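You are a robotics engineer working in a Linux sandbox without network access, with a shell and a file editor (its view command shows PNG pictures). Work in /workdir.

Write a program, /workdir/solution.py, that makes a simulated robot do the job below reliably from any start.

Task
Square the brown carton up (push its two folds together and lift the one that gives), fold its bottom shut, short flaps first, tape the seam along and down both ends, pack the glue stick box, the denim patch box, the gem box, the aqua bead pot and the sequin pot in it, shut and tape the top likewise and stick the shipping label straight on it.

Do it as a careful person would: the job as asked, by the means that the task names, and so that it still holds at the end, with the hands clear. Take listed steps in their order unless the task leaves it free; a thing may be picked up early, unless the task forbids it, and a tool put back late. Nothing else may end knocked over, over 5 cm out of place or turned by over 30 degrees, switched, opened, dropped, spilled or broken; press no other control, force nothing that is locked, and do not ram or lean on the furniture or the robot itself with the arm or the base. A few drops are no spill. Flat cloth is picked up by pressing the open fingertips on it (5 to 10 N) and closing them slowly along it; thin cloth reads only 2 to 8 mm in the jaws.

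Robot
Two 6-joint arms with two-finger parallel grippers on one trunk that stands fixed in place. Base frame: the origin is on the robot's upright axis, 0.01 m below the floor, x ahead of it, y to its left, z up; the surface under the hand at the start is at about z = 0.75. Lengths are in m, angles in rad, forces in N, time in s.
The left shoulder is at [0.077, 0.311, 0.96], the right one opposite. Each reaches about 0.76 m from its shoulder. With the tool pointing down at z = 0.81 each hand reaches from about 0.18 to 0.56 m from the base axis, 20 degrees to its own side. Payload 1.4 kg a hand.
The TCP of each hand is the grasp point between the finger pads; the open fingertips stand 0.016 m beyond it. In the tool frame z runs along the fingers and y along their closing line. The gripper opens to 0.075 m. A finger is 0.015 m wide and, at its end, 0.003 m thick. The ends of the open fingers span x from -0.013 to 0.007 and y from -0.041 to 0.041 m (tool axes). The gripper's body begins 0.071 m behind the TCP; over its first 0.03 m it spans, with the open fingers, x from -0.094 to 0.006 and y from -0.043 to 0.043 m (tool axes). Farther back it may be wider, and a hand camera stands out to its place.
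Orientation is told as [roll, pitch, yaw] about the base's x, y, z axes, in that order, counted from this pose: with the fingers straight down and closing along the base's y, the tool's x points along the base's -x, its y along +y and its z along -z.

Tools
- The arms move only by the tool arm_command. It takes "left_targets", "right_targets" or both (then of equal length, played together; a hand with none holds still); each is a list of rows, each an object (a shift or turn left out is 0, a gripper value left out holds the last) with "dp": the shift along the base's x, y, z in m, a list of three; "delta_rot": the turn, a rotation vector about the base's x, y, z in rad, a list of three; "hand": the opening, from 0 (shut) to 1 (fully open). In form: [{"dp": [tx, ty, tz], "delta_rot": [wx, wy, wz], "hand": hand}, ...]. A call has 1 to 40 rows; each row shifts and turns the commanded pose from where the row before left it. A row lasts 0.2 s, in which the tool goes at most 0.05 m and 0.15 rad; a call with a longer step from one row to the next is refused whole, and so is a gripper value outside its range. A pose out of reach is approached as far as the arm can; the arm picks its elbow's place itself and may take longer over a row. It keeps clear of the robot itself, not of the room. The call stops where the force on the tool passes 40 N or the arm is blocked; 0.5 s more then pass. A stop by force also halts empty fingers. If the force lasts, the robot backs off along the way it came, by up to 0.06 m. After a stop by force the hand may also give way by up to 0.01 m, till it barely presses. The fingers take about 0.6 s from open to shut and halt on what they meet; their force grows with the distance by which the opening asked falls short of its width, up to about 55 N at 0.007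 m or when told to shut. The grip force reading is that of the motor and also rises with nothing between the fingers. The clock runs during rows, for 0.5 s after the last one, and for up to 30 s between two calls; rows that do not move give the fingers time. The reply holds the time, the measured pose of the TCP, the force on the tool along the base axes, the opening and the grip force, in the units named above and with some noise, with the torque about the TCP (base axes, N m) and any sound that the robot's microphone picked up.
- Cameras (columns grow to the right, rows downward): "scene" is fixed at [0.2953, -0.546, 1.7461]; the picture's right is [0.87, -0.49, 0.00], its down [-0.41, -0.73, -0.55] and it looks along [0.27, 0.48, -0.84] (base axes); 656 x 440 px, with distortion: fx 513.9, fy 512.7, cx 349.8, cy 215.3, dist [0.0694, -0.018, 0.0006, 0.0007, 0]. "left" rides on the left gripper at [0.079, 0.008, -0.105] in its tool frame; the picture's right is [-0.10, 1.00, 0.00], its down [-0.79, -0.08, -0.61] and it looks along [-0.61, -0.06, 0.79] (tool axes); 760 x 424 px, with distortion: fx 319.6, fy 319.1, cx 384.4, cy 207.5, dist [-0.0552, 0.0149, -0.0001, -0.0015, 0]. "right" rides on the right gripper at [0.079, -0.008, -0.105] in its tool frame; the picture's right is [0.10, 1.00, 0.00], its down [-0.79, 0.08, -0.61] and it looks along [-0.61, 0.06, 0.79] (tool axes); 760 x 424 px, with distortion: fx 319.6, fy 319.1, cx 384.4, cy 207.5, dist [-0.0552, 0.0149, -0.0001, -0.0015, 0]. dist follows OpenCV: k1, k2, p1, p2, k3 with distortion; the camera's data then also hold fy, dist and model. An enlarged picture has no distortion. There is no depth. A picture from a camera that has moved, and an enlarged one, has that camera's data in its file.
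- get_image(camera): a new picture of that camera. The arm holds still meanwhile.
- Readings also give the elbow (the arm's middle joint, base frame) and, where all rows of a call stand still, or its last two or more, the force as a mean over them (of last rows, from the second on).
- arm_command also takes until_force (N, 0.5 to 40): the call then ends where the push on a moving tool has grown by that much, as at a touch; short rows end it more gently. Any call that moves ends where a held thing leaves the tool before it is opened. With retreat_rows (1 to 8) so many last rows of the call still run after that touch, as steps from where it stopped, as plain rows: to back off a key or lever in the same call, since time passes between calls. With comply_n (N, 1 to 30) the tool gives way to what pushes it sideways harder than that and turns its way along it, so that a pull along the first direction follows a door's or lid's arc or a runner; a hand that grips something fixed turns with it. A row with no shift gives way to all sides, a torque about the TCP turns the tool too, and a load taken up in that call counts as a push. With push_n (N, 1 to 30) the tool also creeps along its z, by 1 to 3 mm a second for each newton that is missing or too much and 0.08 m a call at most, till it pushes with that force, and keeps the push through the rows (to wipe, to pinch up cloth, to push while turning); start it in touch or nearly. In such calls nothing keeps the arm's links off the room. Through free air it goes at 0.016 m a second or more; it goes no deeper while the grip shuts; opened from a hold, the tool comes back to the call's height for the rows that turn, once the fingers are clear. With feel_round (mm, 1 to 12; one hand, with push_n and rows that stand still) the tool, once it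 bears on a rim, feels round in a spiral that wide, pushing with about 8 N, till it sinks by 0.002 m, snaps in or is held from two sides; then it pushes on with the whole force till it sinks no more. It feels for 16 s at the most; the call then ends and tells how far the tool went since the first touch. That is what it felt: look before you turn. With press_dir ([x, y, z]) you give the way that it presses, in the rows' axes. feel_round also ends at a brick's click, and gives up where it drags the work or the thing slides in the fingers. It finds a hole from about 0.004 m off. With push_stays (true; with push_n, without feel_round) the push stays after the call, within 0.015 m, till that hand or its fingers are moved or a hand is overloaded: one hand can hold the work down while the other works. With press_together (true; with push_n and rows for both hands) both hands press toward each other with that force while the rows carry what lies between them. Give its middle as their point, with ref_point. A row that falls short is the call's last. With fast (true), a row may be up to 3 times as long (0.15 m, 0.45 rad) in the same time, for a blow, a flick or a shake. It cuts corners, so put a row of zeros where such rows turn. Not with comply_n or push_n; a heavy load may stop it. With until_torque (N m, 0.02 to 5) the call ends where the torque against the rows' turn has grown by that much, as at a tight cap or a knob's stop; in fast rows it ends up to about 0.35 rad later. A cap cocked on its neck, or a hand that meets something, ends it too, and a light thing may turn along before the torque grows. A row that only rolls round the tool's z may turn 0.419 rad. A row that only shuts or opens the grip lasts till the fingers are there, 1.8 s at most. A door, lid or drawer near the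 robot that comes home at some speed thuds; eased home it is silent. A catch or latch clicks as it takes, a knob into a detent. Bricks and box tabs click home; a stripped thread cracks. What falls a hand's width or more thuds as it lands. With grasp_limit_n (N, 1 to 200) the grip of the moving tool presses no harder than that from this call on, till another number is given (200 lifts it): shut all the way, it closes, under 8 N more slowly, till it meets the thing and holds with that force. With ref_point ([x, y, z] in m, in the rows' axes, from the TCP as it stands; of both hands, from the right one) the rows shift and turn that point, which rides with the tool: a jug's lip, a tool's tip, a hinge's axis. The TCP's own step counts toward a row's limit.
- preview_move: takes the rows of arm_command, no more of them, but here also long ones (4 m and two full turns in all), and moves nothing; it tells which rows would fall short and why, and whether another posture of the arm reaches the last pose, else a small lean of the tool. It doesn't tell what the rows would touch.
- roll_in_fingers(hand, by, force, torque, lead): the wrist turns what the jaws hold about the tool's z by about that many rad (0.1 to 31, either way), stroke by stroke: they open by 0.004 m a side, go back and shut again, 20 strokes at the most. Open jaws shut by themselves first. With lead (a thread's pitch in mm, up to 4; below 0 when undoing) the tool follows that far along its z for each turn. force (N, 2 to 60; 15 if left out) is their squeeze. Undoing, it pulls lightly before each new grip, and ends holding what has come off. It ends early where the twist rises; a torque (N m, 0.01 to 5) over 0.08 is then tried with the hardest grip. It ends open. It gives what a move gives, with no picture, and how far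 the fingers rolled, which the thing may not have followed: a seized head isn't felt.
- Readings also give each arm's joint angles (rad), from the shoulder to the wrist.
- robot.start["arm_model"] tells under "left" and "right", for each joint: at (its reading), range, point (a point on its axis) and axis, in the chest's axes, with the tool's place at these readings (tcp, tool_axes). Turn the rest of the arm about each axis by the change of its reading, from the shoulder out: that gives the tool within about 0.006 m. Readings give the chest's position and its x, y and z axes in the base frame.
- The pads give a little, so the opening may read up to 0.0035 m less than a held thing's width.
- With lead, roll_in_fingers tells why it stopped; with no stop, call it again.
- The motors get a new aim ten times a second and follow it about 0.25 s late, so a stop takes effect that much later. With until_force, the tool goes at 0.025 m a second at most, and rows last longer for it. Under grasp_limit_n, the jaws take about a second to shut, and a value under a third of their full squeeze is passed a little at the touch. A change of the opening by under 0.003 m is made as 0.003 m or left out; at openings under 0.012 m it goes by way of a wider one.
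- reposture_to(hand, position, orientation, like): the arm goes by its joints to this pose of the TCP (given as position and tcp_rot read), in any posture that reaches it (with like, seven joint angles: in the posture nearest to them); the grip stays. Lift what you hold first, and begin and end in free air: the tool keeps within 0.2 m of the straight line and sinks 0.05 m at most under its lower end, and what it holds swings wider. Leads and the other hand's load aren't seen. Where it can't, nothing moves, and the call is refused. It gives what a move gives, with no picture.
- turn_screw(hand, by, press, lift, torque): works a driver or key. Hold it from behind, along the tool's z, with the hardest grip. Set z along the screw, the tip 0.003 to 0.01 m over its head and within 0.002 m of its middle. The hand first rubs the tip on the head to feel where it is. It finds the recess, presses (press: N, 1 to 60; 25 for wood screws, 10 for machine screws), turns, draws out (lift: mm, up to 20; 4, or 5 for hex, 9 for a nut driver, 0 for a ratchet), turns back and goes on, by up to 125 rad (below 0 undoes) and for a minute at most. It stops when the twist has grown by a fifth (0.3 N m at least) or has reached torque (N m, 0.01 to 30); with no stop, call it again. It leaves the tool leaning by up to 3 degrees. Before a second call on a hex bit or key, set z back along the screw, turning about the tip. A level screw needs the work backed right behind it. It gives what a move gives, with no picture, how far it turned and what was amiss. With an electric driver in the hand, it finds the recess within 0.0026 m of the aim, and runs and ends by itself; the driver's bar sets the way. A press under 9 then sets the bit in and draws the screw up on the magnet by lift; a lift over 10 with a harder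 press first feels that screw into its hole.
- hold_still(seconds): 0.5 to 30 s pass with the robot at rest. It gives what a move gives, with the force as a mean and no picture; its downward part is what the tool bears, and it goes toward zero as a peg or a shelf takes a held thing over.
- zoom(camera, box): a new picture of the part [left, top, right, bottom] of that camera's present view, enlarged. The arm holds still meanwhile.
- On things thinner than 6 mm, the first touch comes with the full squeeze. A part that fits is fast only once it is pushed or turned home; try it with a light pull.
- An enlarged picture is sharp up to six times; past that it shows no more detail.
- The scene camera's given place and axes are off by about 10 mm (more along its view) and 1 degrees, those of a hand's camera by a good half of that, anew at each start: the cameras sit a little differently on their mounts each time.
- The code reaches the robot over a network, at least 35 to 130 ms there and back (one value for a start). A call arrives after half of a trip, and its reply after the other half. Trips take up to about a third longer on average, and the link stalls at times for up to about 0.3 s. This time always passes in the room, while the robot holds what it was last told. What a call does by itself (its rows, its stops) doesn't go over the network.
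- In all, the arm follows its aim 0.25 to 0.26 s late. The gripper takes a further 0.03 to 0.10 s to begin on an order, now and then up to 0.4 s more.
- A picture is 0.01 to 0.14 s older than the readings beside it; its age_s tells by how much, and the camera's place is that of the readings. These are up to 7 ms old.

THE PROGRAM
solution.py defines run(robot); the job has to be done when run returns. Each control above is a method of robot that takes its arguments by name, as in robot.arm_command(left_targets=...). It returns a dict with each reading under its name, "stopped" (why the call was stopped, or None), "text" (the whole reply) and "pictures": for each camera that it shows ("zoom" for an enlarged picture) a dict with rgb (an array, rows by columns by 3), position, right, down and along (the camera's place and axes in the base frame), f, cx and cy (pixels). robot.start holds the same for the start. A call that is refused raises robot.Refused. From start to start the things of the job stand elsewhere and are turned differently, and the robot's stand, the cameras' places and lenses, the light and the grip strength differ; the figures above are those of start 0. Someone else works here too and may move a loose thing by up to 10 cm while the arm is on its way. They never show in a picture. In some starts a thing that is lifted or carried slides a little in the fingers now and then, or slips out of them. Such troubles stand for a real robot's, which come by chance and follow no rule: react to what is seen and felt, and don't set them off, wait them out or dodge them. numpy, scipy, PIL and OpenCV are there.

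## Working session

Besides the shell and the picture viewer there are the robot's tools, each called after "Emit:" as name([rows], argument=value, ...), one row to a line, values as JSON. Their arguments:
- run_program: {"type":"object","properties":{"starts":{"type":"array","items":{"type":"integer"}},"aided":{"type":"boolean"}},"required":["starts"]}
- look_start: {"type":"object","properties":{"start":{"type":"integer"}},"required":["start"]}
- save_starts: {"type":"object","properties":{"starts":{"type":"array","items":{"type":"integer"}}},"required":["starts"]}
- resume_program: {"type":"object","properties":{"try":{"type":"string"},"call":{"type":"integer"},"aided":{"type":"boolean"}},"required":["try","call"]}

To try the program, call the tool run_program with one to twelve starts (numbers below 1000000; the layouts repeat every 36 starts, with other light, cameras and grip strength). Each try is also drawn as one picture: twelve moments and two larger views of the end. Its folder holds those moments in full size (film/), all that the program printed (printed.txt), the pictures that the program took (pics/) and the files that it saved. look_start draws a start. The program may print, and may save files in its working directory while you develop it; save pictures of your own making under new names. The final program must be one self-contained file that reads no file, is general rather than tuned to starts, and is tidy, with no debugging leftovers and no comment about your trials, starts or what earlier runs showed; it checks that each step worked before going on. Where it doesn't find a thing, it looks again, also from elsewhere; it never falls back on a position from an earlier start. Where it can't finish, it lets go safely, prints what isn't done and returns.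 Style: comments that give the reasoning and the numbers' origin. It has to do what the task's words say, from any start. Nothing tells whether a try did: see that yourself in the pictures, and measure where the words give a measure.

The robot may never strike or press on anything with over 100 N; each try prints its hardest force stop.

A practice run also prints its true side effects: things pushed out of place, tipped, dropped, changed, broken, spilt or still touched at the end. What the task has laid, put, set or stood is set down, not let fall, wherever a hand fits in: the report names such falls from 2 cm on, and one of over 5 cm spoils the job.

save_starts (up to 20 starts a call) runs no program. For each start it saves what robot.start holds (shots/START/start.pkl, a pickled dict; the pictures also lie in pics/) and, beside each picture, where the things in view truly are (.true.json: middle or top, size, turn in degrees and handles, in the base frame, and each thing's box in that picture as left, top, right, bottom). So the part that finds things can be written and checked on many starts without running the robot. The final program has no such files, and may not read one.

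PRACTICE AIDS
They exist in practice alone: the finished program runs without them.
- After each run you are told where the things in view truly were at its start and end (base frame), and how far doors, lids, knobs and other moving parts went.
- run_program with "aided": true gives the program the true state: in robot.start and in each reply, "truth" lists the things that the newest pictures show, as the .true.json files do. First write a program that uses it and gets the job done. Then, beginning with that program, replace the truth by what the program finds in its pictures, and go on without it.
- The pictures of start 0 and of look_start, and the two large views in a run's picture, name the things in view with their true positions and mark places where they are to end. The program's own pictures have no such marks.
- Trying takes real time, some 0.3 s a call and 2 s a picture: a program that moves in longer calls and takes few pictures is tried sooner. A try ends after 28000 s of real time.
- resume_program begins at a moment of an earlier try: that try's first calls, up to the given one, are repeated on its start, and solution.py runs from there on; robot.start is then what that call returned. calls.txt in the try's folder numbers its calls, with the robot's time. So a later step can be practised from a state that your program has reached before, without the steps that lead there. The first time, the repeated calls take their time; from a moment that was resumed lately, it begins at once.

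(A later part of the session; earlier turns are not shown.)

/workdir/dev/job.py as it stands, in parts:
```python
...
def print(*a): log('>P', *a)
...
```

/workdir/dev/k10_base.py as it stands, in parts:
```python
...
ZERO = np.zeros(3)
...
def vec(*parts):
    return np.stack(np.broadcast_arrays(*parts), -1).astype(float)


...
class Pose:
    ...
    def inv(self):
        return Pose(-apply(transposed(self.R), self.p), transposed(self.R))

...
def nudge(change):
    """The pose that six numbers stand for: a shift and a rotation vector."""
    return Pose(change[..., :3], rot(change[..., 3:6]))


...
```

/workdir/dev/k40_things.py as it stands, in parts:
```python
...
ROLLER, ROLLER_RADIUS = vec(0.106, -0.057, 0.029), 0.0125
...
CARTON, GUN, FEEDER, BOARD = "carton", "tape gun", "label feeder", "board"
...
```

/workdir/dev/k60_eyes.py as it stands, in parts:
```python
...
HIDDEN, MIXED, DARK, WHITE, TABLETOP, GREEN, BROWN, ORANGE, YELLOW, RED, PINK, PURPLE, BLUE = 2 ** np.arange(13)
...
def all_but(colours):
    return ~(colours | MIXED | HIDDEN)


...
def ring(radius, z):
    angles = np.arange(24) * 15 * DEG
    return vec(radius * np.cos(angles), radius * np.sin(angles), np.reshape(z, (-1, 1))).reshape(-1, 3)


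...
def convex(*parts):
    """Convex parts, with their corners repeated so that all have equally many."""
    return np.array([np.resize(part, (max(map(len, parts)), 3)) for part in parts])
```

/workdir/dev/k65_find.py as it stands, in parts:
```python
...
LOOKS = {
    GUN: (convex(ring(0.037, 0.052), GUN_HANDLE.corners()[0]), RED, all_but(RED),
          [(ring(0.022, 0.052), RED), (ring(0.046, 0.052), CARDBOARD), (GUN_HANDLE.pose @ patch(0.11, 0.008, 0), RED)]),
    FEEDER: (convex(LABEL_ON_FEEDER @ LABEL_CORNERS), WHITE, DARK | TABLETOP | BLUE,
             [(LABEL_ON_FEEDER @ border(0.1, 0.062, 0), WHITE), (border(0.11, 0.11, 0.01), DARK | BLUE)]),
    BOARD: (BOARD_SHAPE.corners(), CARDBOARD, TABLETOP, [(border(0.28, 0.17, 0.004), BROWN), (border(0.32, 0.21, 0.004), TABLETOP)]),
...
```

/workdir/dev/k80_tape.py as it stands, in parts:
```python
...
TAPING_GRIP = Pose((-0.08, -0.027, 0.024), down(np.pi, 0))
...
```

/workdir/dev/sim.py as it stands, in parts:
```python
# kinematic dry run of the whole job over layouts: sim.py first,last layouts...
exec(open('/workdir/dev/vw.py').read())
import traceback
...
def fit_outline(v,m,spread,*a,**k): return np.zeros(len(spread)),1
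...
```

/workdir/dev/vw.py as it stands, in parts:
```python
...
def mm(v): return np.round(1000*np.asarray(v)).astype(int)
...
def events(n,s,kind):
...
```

View /workdir/dev/m.png

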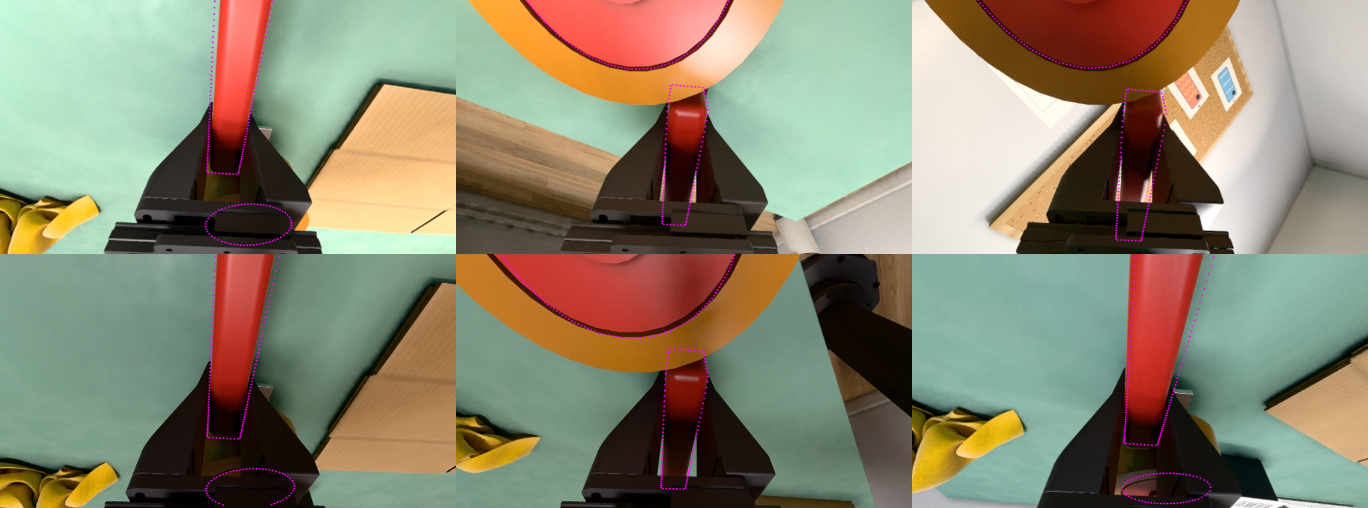

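```bash
cd /workdir && cat > /tmp/t1.py <<'E'
exec(open('/workdir/dev/vw.py').read())
parts,ins,out,_=LOOKS[GUN]
for s in (12,22):
  for e,load in events(64,s,'gun'):
    if e['n']<100: continue
    b,V=load(); hand=b.arms.pose(RIGHT); row=''
    for d in (ZERO.repeat(2),vec(.008,0,0,0,0,0),vec(0,0,0,0,-.15,0)):
      pose=nudge(d)@TAPING_GRIP.inv()
      for P,i,o in ((parts[:1],ins,out),(convex(ring(0.054,0.053)),ORANGE,all_but(ORANGE))):
        x,q=fit_outline(V,lambda x:hand@nudge(x)@pose@P,(0.008,0.002,0.003,0.01,0.08,0.01),i,o,reaches=(40,30,20,10,5,5)); row+=f' | {mm(nudge(x)@pose@ROLLER-TAPING_GRIP.inv()@ROLLER)} {q:.2f}'
    print(s,e['n'],row.replace('  ',' '))
E
python3 /tmp/t1.py
```

```text
12 294  | [ 5 0 -6] 0.75 | [ 4 0 -5] 0.59 | [ 5 0 -7] 0.73 | [ 4 0 -4] 0.61 | [ 4 0 -2] 0.73 | [4 0 1] 0.57
12 302  | [ 5 2 -8] 0.86 | [ 5 0 -6] 0.84 | [ 5 2 -9] 0.88 | [ 5 0 -6] 0.83 | [ 5 2 -4] 0.88 | [ 5 1 -3] 0.82
12 686  | [ 3 2 -6] 0.77 | [ 2 1 -1] 0.63 | [ 3 2 -6] 0.76 | [ 3 1 -2] 0.62 | [ 3 2 -1] 0.75 | [2 1 3] 0.60
12 717  | [0 1 2] 0.80 | [0 1 6] 0.61 | [0 1 1] 0.82 | [0 1 2] 0.60 | [0 1 6] 0.81 | [-1 0 9] 0.58
12 751  | [ 0 1 -1] 0.76 | [0 1 2] 0.59 | [ 0 1 -1] 0.80 | [0 1 1] 0.59 | [0 1 3] 0.81 | [-1 0 8] 0.60
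22 328  | [ 5  1 -15] 0.74 | [ 4 0 -9] 0.82 | [ 5  1 -15] 0.72 | [ 4 0 -9] 0.81 | [ 5  1 -11] 0.78 | [ 4 0 -6] 0.85
22 336  | [ 5  1 -13] 0.78 | [ 3  0 -10] 0.86 | [ 5  1 -14] 0.79 | [ 4  0 -10] 0.85 | [ 5 1 -9] 0.79 | [ 4 0 -7] 0.85
```

```bash
cd /workdir && (dev/P 64 12 536 543; dev/P 64 12 250 270) | sed -E 's/ r\[[^]]*\]//g; s/ w[0-9.]+//g; s/ W=9[0-9.]+//; s/ ([LR])\[[^]]*\]/ \1/g' | grep -v "^-" | cut -c1-150
```

```text
#536 | L e[0 0 -2] F[-1 2 -5] | R e[-1 -3 -3] F[15 -1 1] C[.518, .031, .786] y-50 lt=-16 rt=-12
#537 | L e[1 0 0] F[-8 4 0] | R e[-4 2 -1] F[16 -2 1] C[.518, .031, .786] y-50 lt=8 rt=11
#538 | L e[1 -2 2] F[-8 7 0] | R e[-4 0 -3] F[14 -3 2] C[.518, .031, .786] y-50 lt=29 rt=31
#539 | L e[1 -2 1] F[-7 6 2] | R e[-1 -3 0] F[12 -2 4] C[.518, .031, .786] y-50 lt=52 rt=48
#540 | L e[1 -2 -2] F[-6 6 3] | R e[-1 -2 0] F[6 -1 5] C[.518, .031, .786] y-50 lt=80 rt=74
#541 | L e[-3 1 -7] F[-7 4 3] | R e[-7 -4 -9] F[1 1 6] C[.518, .031, .786] y-50 lt=111 rt=108
#542 | L e[-8 5 -11] F[-4 2 4] | R e[-5 -7 -6] F[-1 4 8] C[.518, .031, .786] y-50 lt=141 rt=131
#250 | L e[-1 1 -1] F[6 -5 6] | R e[-2 -1 -2] F[-3 -2 -4]
#251 | L e[-1 2 -1] F[6 4 1] | R e[-3 -1 -3] F[-10 -7 0] C[.392, -.079, .87] y-47 bb=36 fb=15 lb=86 rb=88 W=88.5
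#252 | L e[-1 2 -1] F[7 4 2] | R e[-3 0 -1] F[-10 -8 2] C[.394, -.08, .87] y-47 bb=36 fb=30 lb=87 rb=87 W=89.1
#253 | L e[-2 2 -1] F[6 0 4] | R e[-2 0 -1] F[-10 -6 3] C[.394, -.08, .87] y-47 bb=36 fb=46 lb=88 rb=87 W=89.2
#254 | L e[-1 2 -1] F[6 -3 4] | R e[-2 0 -2] F[-8 -5 4] C[.394, -.08, .87] y-47 bb=36 fb=63 lb=88 rb=88 W=89.2
#255 | L e[-1 3 -1] F[3 -3 4] | R e[-2 0 -5] F[-6 -2 4] C[.394, -.08, .87] y-47 bb=36 fb=82 lb=89 rb=89 W=89.2
#256 | L e[-1 3 -2] F[4 -4 4] | R e[-2 0 2] F[-6 -5 8] C[.395, -.08, .87] y-47 bb=36 W=89.2
#257 | R e[-2 -1 3] F[-1 -1 14]
#258 | L e[-2 3 -2] F[-10 6 0] C[.395, -.08, .87] y-47 bb=18 W=89.4
#259 | L e[-2 3 -2] F[1 -1 1]
#260 | L e[2 1 -2] F[-10 6 -5]
#261 | L e[0 4 -8] F[1 0 2]
#262 | L e[1 3 -3] F[15 0 3] | R e[-2 0 3] F[2 0 14]
#263 | L e[-3 0 -9] F[16 3 3] | R e[-3 0 1] F[-9 -6 13] C[.395, -.079, .87] y-47 bb=38 W=89.4
#264 | L e[-2 2 -9] F[12 3 4] | R e[-2 1 1] F[-9 -7 11] C[.396, -.079, .87] y-47 bb=49 W=89.4
#265 | L e[2 5 -5] F[13 3 6] | R e[-2 0 1] F[-7 -5 12] C[.395, -.079, .87] y-47 bb=56 W=89.4
#266 | L e[2 6 -3] F[12 0 6] | R e[-2 0 1] F[-3 -3 14] C[.395, -.079, .87] y-47 bb=69 W=89.4
#267 | L e[3 6 -4] F[9 0 7] | R e[-2 0 1] F[-2 -2 14] C[.395, -.079, .87] y-47 bb=84 W=89.4
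#268 | L e[3 7 4] F[6 0 10] | R e[-2 0 2] F[-1 0 14] C[.395, -.079, .87] y-47 W=89.4
#269 | L e[4 6 3] F[-4 4 14]
```

```bash
cd /workdir; wc -l dev/k[0-9]*.py; cat dev/k20_arms.py
```

```text
   229 dev/k10_base.py
   156 dev/k20_arms.py
   188 dev/k30_plan.py
    99 dev/k40_things.py
    97 dev/k45_calib.py
   212 dev/k50_bench.py
   166 dev/k60_eyes.py
   178 dev/k65_find.py
   257 dev/k70_carton.py
   132 dev/k75_flaps.py
   152 dev/k80_tape.py
    91 dev/k85_pack.py
    99 dev/k90_label.py
    90 dev/k95_main.py
  2146 total


# ----------------------------------------------------------------------------
# Moving the arms
# ----------------------------------------------------------------------------
ROW_TIME, MAX_ROWS, FULL_OPENING = 0.2, 40, 0.075
ROW_LIMIT = vec(0.049, 0.147)
JOINT_STIFFNESS = vec(80, 80, 80, 10, 10, 10)  # N m per rad between command and reading
# Friction leaves each joint this far (rad) behind its command, and farther per N m that it bears.
JOINT_LAG = vec(0.008, 0.007, 0.006, 0.015, 0.013, 0.015)
LAG_PER_TORQUE = vec(0.002, 0.0022, 0.0026, 0.008, 0.012, 0.012)
# The links give behind their motors, unseen by the readings but seen by the hand cameras.
JOINT_FLEX = vec(0.05, 0.045, 0.02, 0.6, 0.7, 0.85) * DEG  # per N m
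JOINT_PLAY = vec(0.14, 0.1, 0.12, 0.03, 0.09, 0.04) * DEG


def give(motor_torque):
    return JOINT_FLEX * motor_torque + JOINT_PLAY * np.tanh(motor_torque / 0.05)


class Arms:
    """Absolute moves of the true hands on top of the robot's relative rows.

    `aim` is where a hand is wanted. What is `sent` differs from it, joint by joint, by the joint's
    zero offset, by the lag that friction causes in the direction that the joint is `going`, by the
    bend that makes the soft joint exert the wanted `push`, and by a `trim` from the readings.
    """

    def __init__(self, robot):
        self.robot, self.reply = robot, robot.start
        self.width = {side: self.opening(side) for side in SIDES}
        self.point = {side: TIP for side in SIDES}  # where the push acts, in tool axes
        self.burden = {side: (0.0, ZERO) for side in SIDES}  # weight held, and where it acts
        self.aim, self.sent, self.going, self.trim, self.push, self.wanted = {}, {}, {}, {}, {}, {}
        for side in SIDES:
            self.resync(side)

    def resync(self, side):
        """After a stop the robot takes the read pose as its command."""
        self.sent[side] = read_pose(self.reply, side)
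        self.aim[side] = self.pose(side)
        self.going[side], self.trim[side], self.push[side] = np.zeros((3, 6))
        self.wanted[side] = self.joints(side)

    def anchor(self, side):
        """After a row that fell short the robot's command is unknown; this sets it outright. For free air."""
        self.resync(side)
        try:
            self.reply = self.robot.reposture_to(hand=side, position=self.reply[side + "_position"],
                                                 orientation=self.reply[side + "_tcp_rot"],
                                                 like=self.reply[side + "_joint angles"])
        except self.robot.Refused:
            pass

    def joints(self, side, reading=None):
        """The true joint angles, for the newest or a given reading of the TCP."""
        read = arm_posture(side, read_pose(self.reply, side) if reading is None else reading)[0]
        torque = JOINT_STIFFNESS * (arm_posture(side, self.sent[side])[0] - read) - weight_torque(side, read)
        return read + JOINT_ZERO[side] - give(torque)

    def pose(self, side):
        return tool_pose(side, self.joints(side))

    def force(self, side):
        return np.array(self.reply.get(side + "_mean force", self.reply[side + "_ft_force"]))

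    def opening(self, side):
        return self.reply[side + "_gripper_width"]

    def _lead(self, side, goal, push):
        q, room = arm_posture(side, goal)
        if room < -0.05 and room < margin(side, self.aim[side]) - 0.01:
            raise Failed(f"the {side} hand can't reach {np.round(goal.p, 3)}")
        weight, centre = self.burden[side]
        twist = np.cross(goal.R @ self.point[side], push[:3]) + np.cross(goal.R @ centre, weight * EZ)
        extra = jacobian(side, q).T @ (push + np.r_[weight * EZ, twist])
        torque = extra - weight_torque(side, q)
        q = q + extra / JOINT_STIFFNESS
        change = q - self.wanted[side]
        self.going[side] = np.clip(self.going[side] + change / 0.008, -1, 1)
        self.trim[side] = self.trim[side] * np.exp(-np.abs(change) / 0.2)
        self.aim[side], self.push[side], self.wanted[side] = goal, push, q
        lag = (JOINT_LAG + LAG_PER_TORQUE * np.abs(torque)) * self.going[side] + self.trim[side]
        q = q - JOINT_ZERO[side] + lag + give(torque + lag * JOINT_STIFFNESS)
        return tool_pose(side, np.clip(q, JOINT_LOW + (0.005, 0.005, 0.3, 0.005, 0.005, 0.005), JOINT_HIGH - 0.005))

    def play(self, paths, widths=None, push=None, **options):
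        """Run lists of poses, one per row. Returns why the robot stopped, or None.

        `push` gives, per hand, the force (and torque) that it is to exert by the last row.
        """
        widths, push = widths or {}, push or {}
        paths = {**{side: [self.aim[side]] for side in {**widths, **push}}, **paths}
        count = max(map(len, paths.values()))
        self.width.update(widths)
        pushes = {}
        for side in paths:
            end = np.asarray(push.get(side, self.push[side]), float)
            pushes[side] = np.linspace(self.push[side], np.pad(end, (0, 6 - len(end))), count + 1)[1:]
        steps, last = [], dict(self.sent)
        for i in range(count):
            goal = {side: self._lead(side, path[min(i, len(path) - 1)], pushes[side][i])
                    for side, path in paths.items()}
            n = int(max((last[side].gap(goal[side]) / ROW_LIMIT).max() for side in paths)) + 1
            steps += [{side: last[side].toward(goal[side], (k + 1) / n) for side in paths} for k in range(n)]
            last = goal
        for first in range(0, len(steps), MAX_ROWS):
            targets = {side + "_targets": [] for side in paths}
            for step in steps[first:first + MAX_ROWS]:
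                for side, goal in step.items():
                    here = self.sent[side]
                    row = {"dp": (goal.p - here.p).tolist(), "delta_rot": here.turn_to(goal).tolist()}
                    if side in widths:
                        row["hand"] = float(np.clip(widths[side] / FULL_OPENING, 0, 1))
                    targets[side + "_targets"].append(row)
                    self.sent[side] = goal
            self.reply = self.robot.arm_command(**targets, **options)
            stopped = self.reply["stopped"] or ("out of reach" in self.reply["text"] and "out of reach")
            if stopped:
                for side in paths:
                    self.resync(side)
                return stopped
        return None

    def move(self, goals, widths=None, speed=0.18, **options):
        """Straight moves through one or more waypoints per hand, played together, easing out."""
        goals = {side: [g] if isinstance(g, Pose) and not g.shape else list(g) for side, g in goals.items()}
        count = max(map(len, goals.values()))
        points = {side: stacked([self.aim[side]] + g + g[-1:] * (count - len(g))) for side, g in goals.items()}
        step = (speed * ROW_TIME, min(0.13, 6 * speed * ROW_TIME))
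        rows = np.max([(p[:-1].gap(p[1:]) / step).max(-1) for p in points.values()], 0)
        marks = np.r_[0, np.cumsum(rows + 1e-6)]
        tail = min(0.7, 0.5 * marks[-1])
        cruise = marks[-1] - tail
        times = np.r_[np.linspace(0, cruise, int(cruise) + 2)[1:], cruise + 0.7 * tail, marks[-1]]
        share, leg = np.modf(np.minimum(np.interp(times, marks, np.arange(count + 1)), count - 1e-9))
        leg = leg.astype(int)
        return self.play({side: p[leg].toward(p[leg + 1], share) for side, p in points.items()}, widths, **options)

    def stay(self, widths=None, push=None, rows=5, **options):
        """Change openings or pushes without going anywhere."""
        sides = {**(widths or {}), **(push or {})}
        return self.play({side: [self.aim[side]] * rows for side in sides}, widths, push, **options)

    def settle(self, *sides, tolerance=0.002, tries=4):
        """Trim the commands until the hands are at their aims. For hands in free air."""
        for _ in range(tries):
            off = [side for side in sides if length(self.pose(side).p - self.aim[side].p) > tolerance]
            if not off:
                return
            for side in off:
                error = arm_posture(side, self.aim[side])[0] - self.joints(side)
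                # A joint that is led the right way and still short needs more lead.
                self.trim[side] = self.trim[side] + error * np.where(self.going[side] * error > 0, 0.8, 0.3)
                self.going[side] = np.clip(self.going[side] + error / 0.008, -1, 1)
            self.play({side: [self.aim[side]] * 2 for side in off})
```

```bash
cd /workdir; cat dev/k30_plan.py dev/k40_things.py
```

```text
# ----------------------------------------------------------------------------
# Keeping clear: the arms as balls, everything else as boxes
# ----------------------------------------------------------------------------
TIP = vec(0.001, 0, 0.016)  # middle of the shut fingertips, tool axes
# x, y, z and radius in mm, measured in pictures of one hand taken by the other.
FINGER_BALLS = np.array([[1, 1, 12, 4], [0, 2, 0, 6], [-11, 1, -2, 5], [-1, 3, -16, 7], [-24, 2, -16, 6],
                         [-4, 7, -33, 11], [-22, 5, -32, 9], [-41, 4, -34, 9], [-62, 6, -46, 9],
                         [-8, 12, -56, 16], [-44, 12, -56, 16], [-80, 12, -57, 16]]) / 1000
HAND_BALLS = np.array([[-18, 26, -76, 18], [-18, -26, -76, 18], [-70, 26, -76, 18], [-70, -26, -76, 18],
                       [-44, 0, -100, 32], [-44, 0, -132, 32], [-44, 0, -166, 36],
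                       [83, 0, -123, 29], [45, 0, -120, 12], [12, 0, -115, 12]]) / 1000
LINK_BALLS = [np.array([[0, 0, 140, 50], [0, 0, 205, 50], [0, 0, 264, 62]]) / 1000,
              np.array([[-45, 0, 60, 42], [-32, 0, 115, 40], [-19, 0, 170, 40], [-9, 0, 212, 42]]) / 1000,
              np.array([[0, 0, 0, 48], [-35, 0, 38, 32], [-62, 0, 74, 44]]) / 1000]
AT_TIP = 6  # so many of the first balls make up the fingertips


class Boxes:
    """Oriented boxes: a stack of poses with their half sizes."""

    def __init__(self, pose=Pose(np.zeros((0, 3))), half=np.zeros((0, 3))):
        self.pose = Pose(np.reshape(pose.p, (-1, 3)), np.reshape(pose.R, (-1, 3, 3)))
        self.half = np.reshape(half, (-1, 3))

    @classmethod
    def spanning(cls, *ranges):
        """From (x0, x1, y0, y1, z0, z1) for each box."""
        ranges = np.reshape(ranges, (-1, 3, 2))
        return cls(Pose(ranges.mean(-1)), np.ptp(ranges, axis=-1) / 2)

    def __add__(self, other):
        pose = Pose(np.vstack([self.pose.p, other.pose.p]), np.vstack([self.pose.R, other.pose.R]))
        return Boxes(pose, np.vstack([self.half, other.half]))

    def __getitem__(self, index):
        return Boxes(self.pose[index], self.half[index])

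    def at(self, pose):
        return Boxes(pose @ self.pose, self.half)

    def distance(self, points):
        flat = np.reshape(points, (-1, 3)).T
        nearest = np.full(flat.shape[1], 1.0)
        for centre, turn, half in zip(self.pose.p, self.pose.R, self.half):
            out = np.abs(turn.T @ flat - (centre @ turn)[:, None]) - half[:, None]
            nearest = np.minimum(nearest, np.sqrt((np.maximum(out, 0) ** 2).sum(0)) + np.minimum(out.max(0), 0))
        return nearest.reshape(np.shape(points)[:-1])

    def corners(self):
        return self.pose[:, None] @ (self.half[:, None] * vec(*grid(*[(-1, 1)] * 3)))

    def balls(self, size=0.02):
        """Balls that fill the boxes, for things that a hand carries."""
        found = []
        for pose, half in zip(self.pose, self.half):
            radius = np.clip(half.min(), 0.005, size)
            inner = np.maximum(half - radius, 0)
            points = vec(*grid(*[np.linspace(-h, h, int(np.ceil(h / size - 0.2)) + 1) for h in inner]))
            found.append(np.c_[pose @ (points - points.mean(0)), np.full(len(points), radius)])
        return np.vstack(found)


HOPELESS = 40.0  # score of a stroke that is out of reach or would collide
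NO_BALLS = np.zeros((0, 4))
# The stand and the two arms' bases, as preview_move outlines them.
ROBOT_BODY = Boxes.spanning((-0.2, 0.16, -0.42, 0.42, 0.3, 0.85),
                            (0.01, 0.11, 0.25, 0.35, 0.85, 1.0), (0.01, 0.11, -0.35, -0.25, 0.85, 1.0))


def arm_balls(side, q, opening, load=NO_BALLS):
    """Centres (..., n, 3) and radii of the balls of an arm: fingertips first, then hand, links and load."""
    frames = link_frames(side, q[..., None, :])
    fingers = np.repeat(FINGER_BALLS + (0, opening / 2, 0, 0), 2, 0)
    fingers[1::2, 1] *= -1
    parts = list(zip([frames[3]] + frames[2::-1] + [frames[3]],
                     [np.vstack([fingers, HAND_BALLS])] + LINK_BALLS[::-1] + [load]))
    return (np.concatenate([frame @ balls[:, :3] for frame, balls in parts], -2),
            np.concatenate([balls[:, 3] for _, balls in parts]))


class Space:
    """What one arm has to keep clear of.

    `avoid` is never to be touched. `work` may be touched by the fingertips and the load, and come the
    closer to the hand the nearer it is to the tips. `arm` holds the balls of the other arm.
    """

    def __init__(self, side, avoid, work=Boxes(), arm=NO_BALLS, opening=0.0, load=NO_BALLS):
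        self.side, self.avoid, self.work, self.arm = side, avoid, work, arm
        self.opening, self.load = opening, load

    def spare(self, q):
        """By how much (m) each posture is clearer than it needs to be."""
        centres, radii = arm_balls(self.side, q, self.opening, self.load)
        spare = ((self.avoid + ROBOT_BODY).distance(centres) - radii).min(-1) - 0.012
        if (ROBOT_BODY.distance(centres) - radii).min() < 0.05:  # the robot judges that by its readings
            as_read, sizes = arm_balls(self.side, q - JOINT_ZERO[self.side], self.opening)
            spare = np.minimum(spare, (ROBOT_BODY.distance(as_read - ROOT_SHIFT[self.side]) - sizes).min(-1) - 0.018)
        own = slice(AT_TIP, len(radii) - len(self.load))
        from_tip = length(centres[..., own, :] - centres[..., :2, :].mean(-2, keepdims=True)) - self.opening / 2
        need = np.clip(0.15 * (from_tip - 0.06), -0.005, 0.012)
        spare = np.minimum(spare, (self.work.distance(centres[..., own, :]) - radii[own] - need).min(-1))
        if len(self.arm):
            squared = dot(centres, centres)[..., None] + dot(self.arm[:, :3], self.arm[:, :3]) - 2 * centres @ self.arm[:, :3].T
            between = np.sqrt(np.abs(squared)) - radii[:, None] - self.arm[:, 3]
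            spare = np.minimum(spare, between.min((-1, -2)) - 0.016)
        return spare

    def route(self, start, goal):
        """A clear way between two poses as a list of poses."""
        rng = np.random.default_rng(0)
        ends = np.clip(arm_posture(self.side, stacked([start, goal]))[0], JOINT_LOW, JOINT_HIGH)
        at_ends = np.minimum(self.spare(ends) - 0.002, 0.006)
        shares = np.linspace(0, 1, 9)[1:, None]
        vias = np.array([ends[0] * (1 - s) + ends[1] * s for s in (1 / 3, 2 / 3)])
        raised = stacked([start, goal])[None].shifted(vec(0, 0, [0.03, 0.06, 0.1, 0.15, 0.2])[:, None])
        tries = np.concatenate([vias[None], arm_posture(self.side, raised)[0]])
        for attempt in range(16):
            tries = np.clip(tries, np.minimum(JOINT_LOW + (0.1, 0.1, 0.5, 0.1, 0.1, 0.1), ends.min(0)),
                            np.maximum(JOINT_HIGH - 0.1, ends.max(0)))
            knots = np.concatenate([np.broadcast_to(ends[:1], (len(tries), 1, 6)), tries,
                                    np.broadcast_to(ends[1:], (len(tries), 1, 6))], 1)
            q = (knots[:, :-1, None] * (1 - shares) + knots[:, 1:, None] * shares).reshape(len(tries), -1, 6)
            poses = tool_pose(self.side, q)
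            need = np.minimum(np.minimum(at_ends[0] + 0.15 * length(poses.p - start.p),
                                         at_ends[1] + 0.15 * length(poses.p - goal.p)), 0.012)
            short = np.maximum(need - self.spare(q), 0)
            # The rows give poses, not joints, so the way must not need a second posture for any of them.
            short += 0.05 * (np.abs(arm_posture(self.side, poses)[0] - q).max(-1) > 0.01)
            score = 300 * (short.max(1) + short.mean(1)) + length(np.diff(knots, axis=1) * (2, 2, 1.5, 1, 1, 0.4)).sum(1)
            pick = score.argmin()
            if short[pick].max() < 0.002 and attempt != 1:
                break
            spread = rng.choice([0.05, 0.15, 0.4], (60, 1, 1))
            noise = rng.normal(size=(60, 2, 6)) * 0.7 + rng.normal(size=(60, 1, 6)) * 0.7
            tries = np.concatenate([tries[pick:pick + 1], tries[pick] + spread * noise])
        if short[pick].max() > 0.014:
            raise Failed(f"the {self.side} hand has no clear way to {np.round(goal.p, 3)}")
        return list(poses[pick][:-1]) + [goal]


def best_stroke(spaces, strokes, cost):
    """Index and score of the best among strokes, a (candidates, steps) stack of TCP poses, with a space per step.

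    To its `cost` is added: 0 if it is well within reach and clear, about 1 where it only just is, more beyond.
    """
    bound = np.broadcast_to(cost, len(strokes)).astype(float)
    room = np.full(len(strokes), np.inf)
    for step in range(len(spaces)):
        alive = np.flatnonzero((room > 0) & (bound < HOPELESS))
        room[alive] = np.minimum(room[alive], margin(spaces[0].side, strokes[alive, step]))
    bound += np.where(room > 0, excess(room, 0.25, -0.16), HOPELESS)
    order, best = np.argsort(bound), (0, HOPELESS)
    steps = list(range(len(spaces)))
    for first in range(0, len(order), 150):
        batch = order[first:first + 150]
        if bound[batch[0]] >= best[1]:
            break
        score = bound[batch]
        for step in list(steps):
            space = spaces[step]
            spare = space.spare(arm_posture(space.side, strokes[batch, step])[0])
            score = np.maximum(score, bound[batch] + excess(spare, 0.008, -0.012))
            keep = score < best[1]
            batch, score = batch[keep], score[keep]
            if keep.mean() < 0.5:  # the step that rules out most is tried first from now on
                steps.insert(0, steps.pop(steps.index(step)))
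            if not len(batch):
                break
        else:
            best = batch[score.argmin()], score.min()
    return best


def tilt(R):
    return np.arccos(np.clip(-R[..., 2, 2], -1, 1))


def overhang(R, toward, up=EZ):
    """By what angle the shut fingers lean out over their tip in a direction. One of their edges slopes by 42 degrees."""
    edges = apply(R[..., None, :, :], [[0, 0.13, -1], [0, -0.13, -1], [-0.9, 0.13, -1], [-0.9, -0.13, -1]])
    return np.arctan2(dot(edges, toward), dot(edges, up)).max(-1)


# The ways to hold the hand among which a step chooses.
ATTITUDES = down(*grid(np.arange(-165, 181, 15) * DEG, np.arange(-40, 101, 10) * DEG, np.arange(-70, 71, 10) * DEG))


# ----------------------------------------------------------------------------
# The things of the job (sizes in m, as measured in the pictures)
# ----------------------------------------------------------------------------
CARD = 0.0037  # thickness of the board
LONG, SHORT = 0.24, 0.17  # inner lengths of the walls
FLAP = 0.085
HINGE = vec(0.0505, 0.0468, 0.0505, 0.0468)  # from the walls' middle; the short flaps fold in under the long
FRONT_WALL, RIGHT_WALL, BACK_WALL, LEFT_WALL = range(4)
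LONG_WALLS, SHORT_WALLS = (FRONT_WALL, BACK_WALL), (RIGHT_WALL, LEFT_WALL)
BOTTOM, TOP = 0, 1


class Carton:
    """Four walls that shear as a parallelogram, with a flap at each end of each.

    The frame sits in the middle of the front wall's inner face, which is the wall that the flat carton
    lies on: x points to the top end, y to the left wall and z into the carton. `corner` is the angle
    between front and left wall. `flaps[end][wall]` is 0 in line with the wall and pi/2 when shut.
    """

    def __init__(self, pose, corner=2 * DEG, flaps=np.zeros((2, 4))):
        self.pose, self.corner, self.flaps = pose, corner, np.array(flaps, float)

    def changed(self, pose=None, corner=None, flaps=()):
        other = Carton(self.pose if pose is None else pose, self.corner if corner is None else corner, self.flaps)
        for which, angle in dict(flaps).items():
            other.flaps[which] = angle
        return other

    def sheared(self, corner):
        """With another corner angle: about its middle if it stands, else on the wall that it lies on."""
        other, lowest = self.changed(corner=corner), self.walls().p[:, 2].argmin()
        if self.up is None:
            return other.changed(self.walls()[lowest] @ other.walls()[lowest].inv() @ self.pose)
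        return other.changed(self.pose.shifted(self.middle.p - other.middle.p))

    def put(self, middle, height):
        """With its middle over and turned like `middle`, and its lowest point at that height."""
        other = self.changed(middle @ self.middle.inv() @ self.pose)
        return other.changed(other.pose.shifted((height - other.boxes().corners()[..., 2].min()) * EZ))

    def left_to_right(self, walls):
        return dict(zip(SIDES, sorted(walls, key=lambda wall: -self.walls().p[wall, 1])))

    def walls(self):
        """Frames like the carton's own, in the middle of each wall's inner face."""
        side = SHORT * vec(0, -np.cos(self.corner), np.sin(self.corner))
        middles = [ZERO, (side - LONG * EY) / 2, side, (side + LONG * EY) / 2]
        return self.pose @ Pose(middles, rot(-EX, vec(0, self.corner, np.pi, np.pi + self.corner)))

    def flap_frames(self):
        """Frames [end][wall] in the middle of each crease: x along the flap, z out of its inner face."""
        end = vec(-1, 1)[:, None]
        turn = rot(EZ, vec(np.pi, 0)[:, None]) @ rot(-EY, self.flaps)
        return self.walls() @ Pose(vec(end * HINGE, 0, -CARD / 2), turn)

    def boxes(self):
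        """The four walls, the four bottom flaps and the four top flaps."""
        widths = vec(LONG, SHORT, LONG, SHORT) / 2
        walls = Boxes(self.walls() @ Pose(-CARD / 2 * EZ), vec(HINGE, widths, CARD / 2))
        flaps = Boxes(self.flap_frames() @ Pose(FLAP / 2 * EX), np.tile(vec(FLAP / 2, widths - 0.003, CARD / 2), (2, 1)))
        return walls + flaps

    @property
    def middle(self):
        """The carton's axes, at its centre."""
        return Pose(self.walls().p.mean(0), self.pose.R)

    @property
    def up(self):
        """The end that points up; None if the carton lies on a wall."""
        return None if abs(self.pose.R[2, 0]) < 0.7 else int(self.pose.R[2, 0] > 0)

    @property
    def lid(self):
        """The middle of the standing carton's upper face: x along the seam to the left, z up."""
        along = self.pose.R[:, 1] * np.sign(self.pose.R[1, 1] - 0.7 * self.pose.R[0, 1])
        return Pose(self.middle.p + (HINGE[0] + CARD / 2) * EZ, axes(EZ, along))


# The tape gun's frame lies on the table under the roll's hub, x along the handle toward the roller.
GUN_HANDLE = Boxes.spanning((-0.188, -0.06, -0.038, -0.016, 0.015, 0.044))
GUN_SHAPE = GUN_HANDLE + Boxes.spanning((-0.054, 0.054, -0.04, 0.04, 0, 0.058), (-0.04, 0.04, -0.054, 0.054, 0, 0.058),
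                                        (0.04, 0.119, -0.07, -0.01, 0, 0.058))
ROLLER, ROLLER_RADIUS = vec(0.106, -0.057, 0.029), 0.0125
GUN_WEIGHT, GUN_CENTRE = 3.7, vec(-0.01, -0.012, 0.025)
LABEL_LONG, LABEL_WIDE = 0.114, 0.076
LABEL_CORNERS = vec(*grid((-LABEL_LONG / 2, LABEL_LONG / 2), (-LABEL_WIDE / 2, LABEL_WIDE / 2)), 0)
LABEL_ON_FEEDER = Pose((-0.027, 0, 0.075))  # its near end stands out by 0.024
FEEDER_SHAPE = Boxes.spanning((-0.06, 0.06, -0.059, 0.059, 0, 0.076), (-0.085, -0.06, -0.04, 0.04, 0.072, 0.076))
BOARD_HEIGHT = 0.008
BOARD_SHAPE = Boxes.spanning((-0.15, 0.15, -0.095, 0.095, 0, BOARD_HEIGHT))
CARTON, GUN, FEEDER, BOARD = "carton", "tape gun", "label feeder", "board"
ITEM_SIZES = {"glue stick box": (0.11, 0.042, 0.024), "denim patch box": (0.1, 0.052, 0.022),
              "gem box": (0.07, 0.046, 0.026), "aqua bead pot": (0.048, 0.048, 0.038), "sequin pot": (0.048, 0.048, 0.038)}
SHAPES = {GUN: GUN_SHAPE, FEEDER: FEEDER_SHAPE, BOARD: BOARD_SHAPE,
          **{name: Boxes.spanning((-x / 2, x / 2, -y / 2, y / 2, 0, z)) for name, (x, y, z) in ITEM_SIZES.items()}}
```

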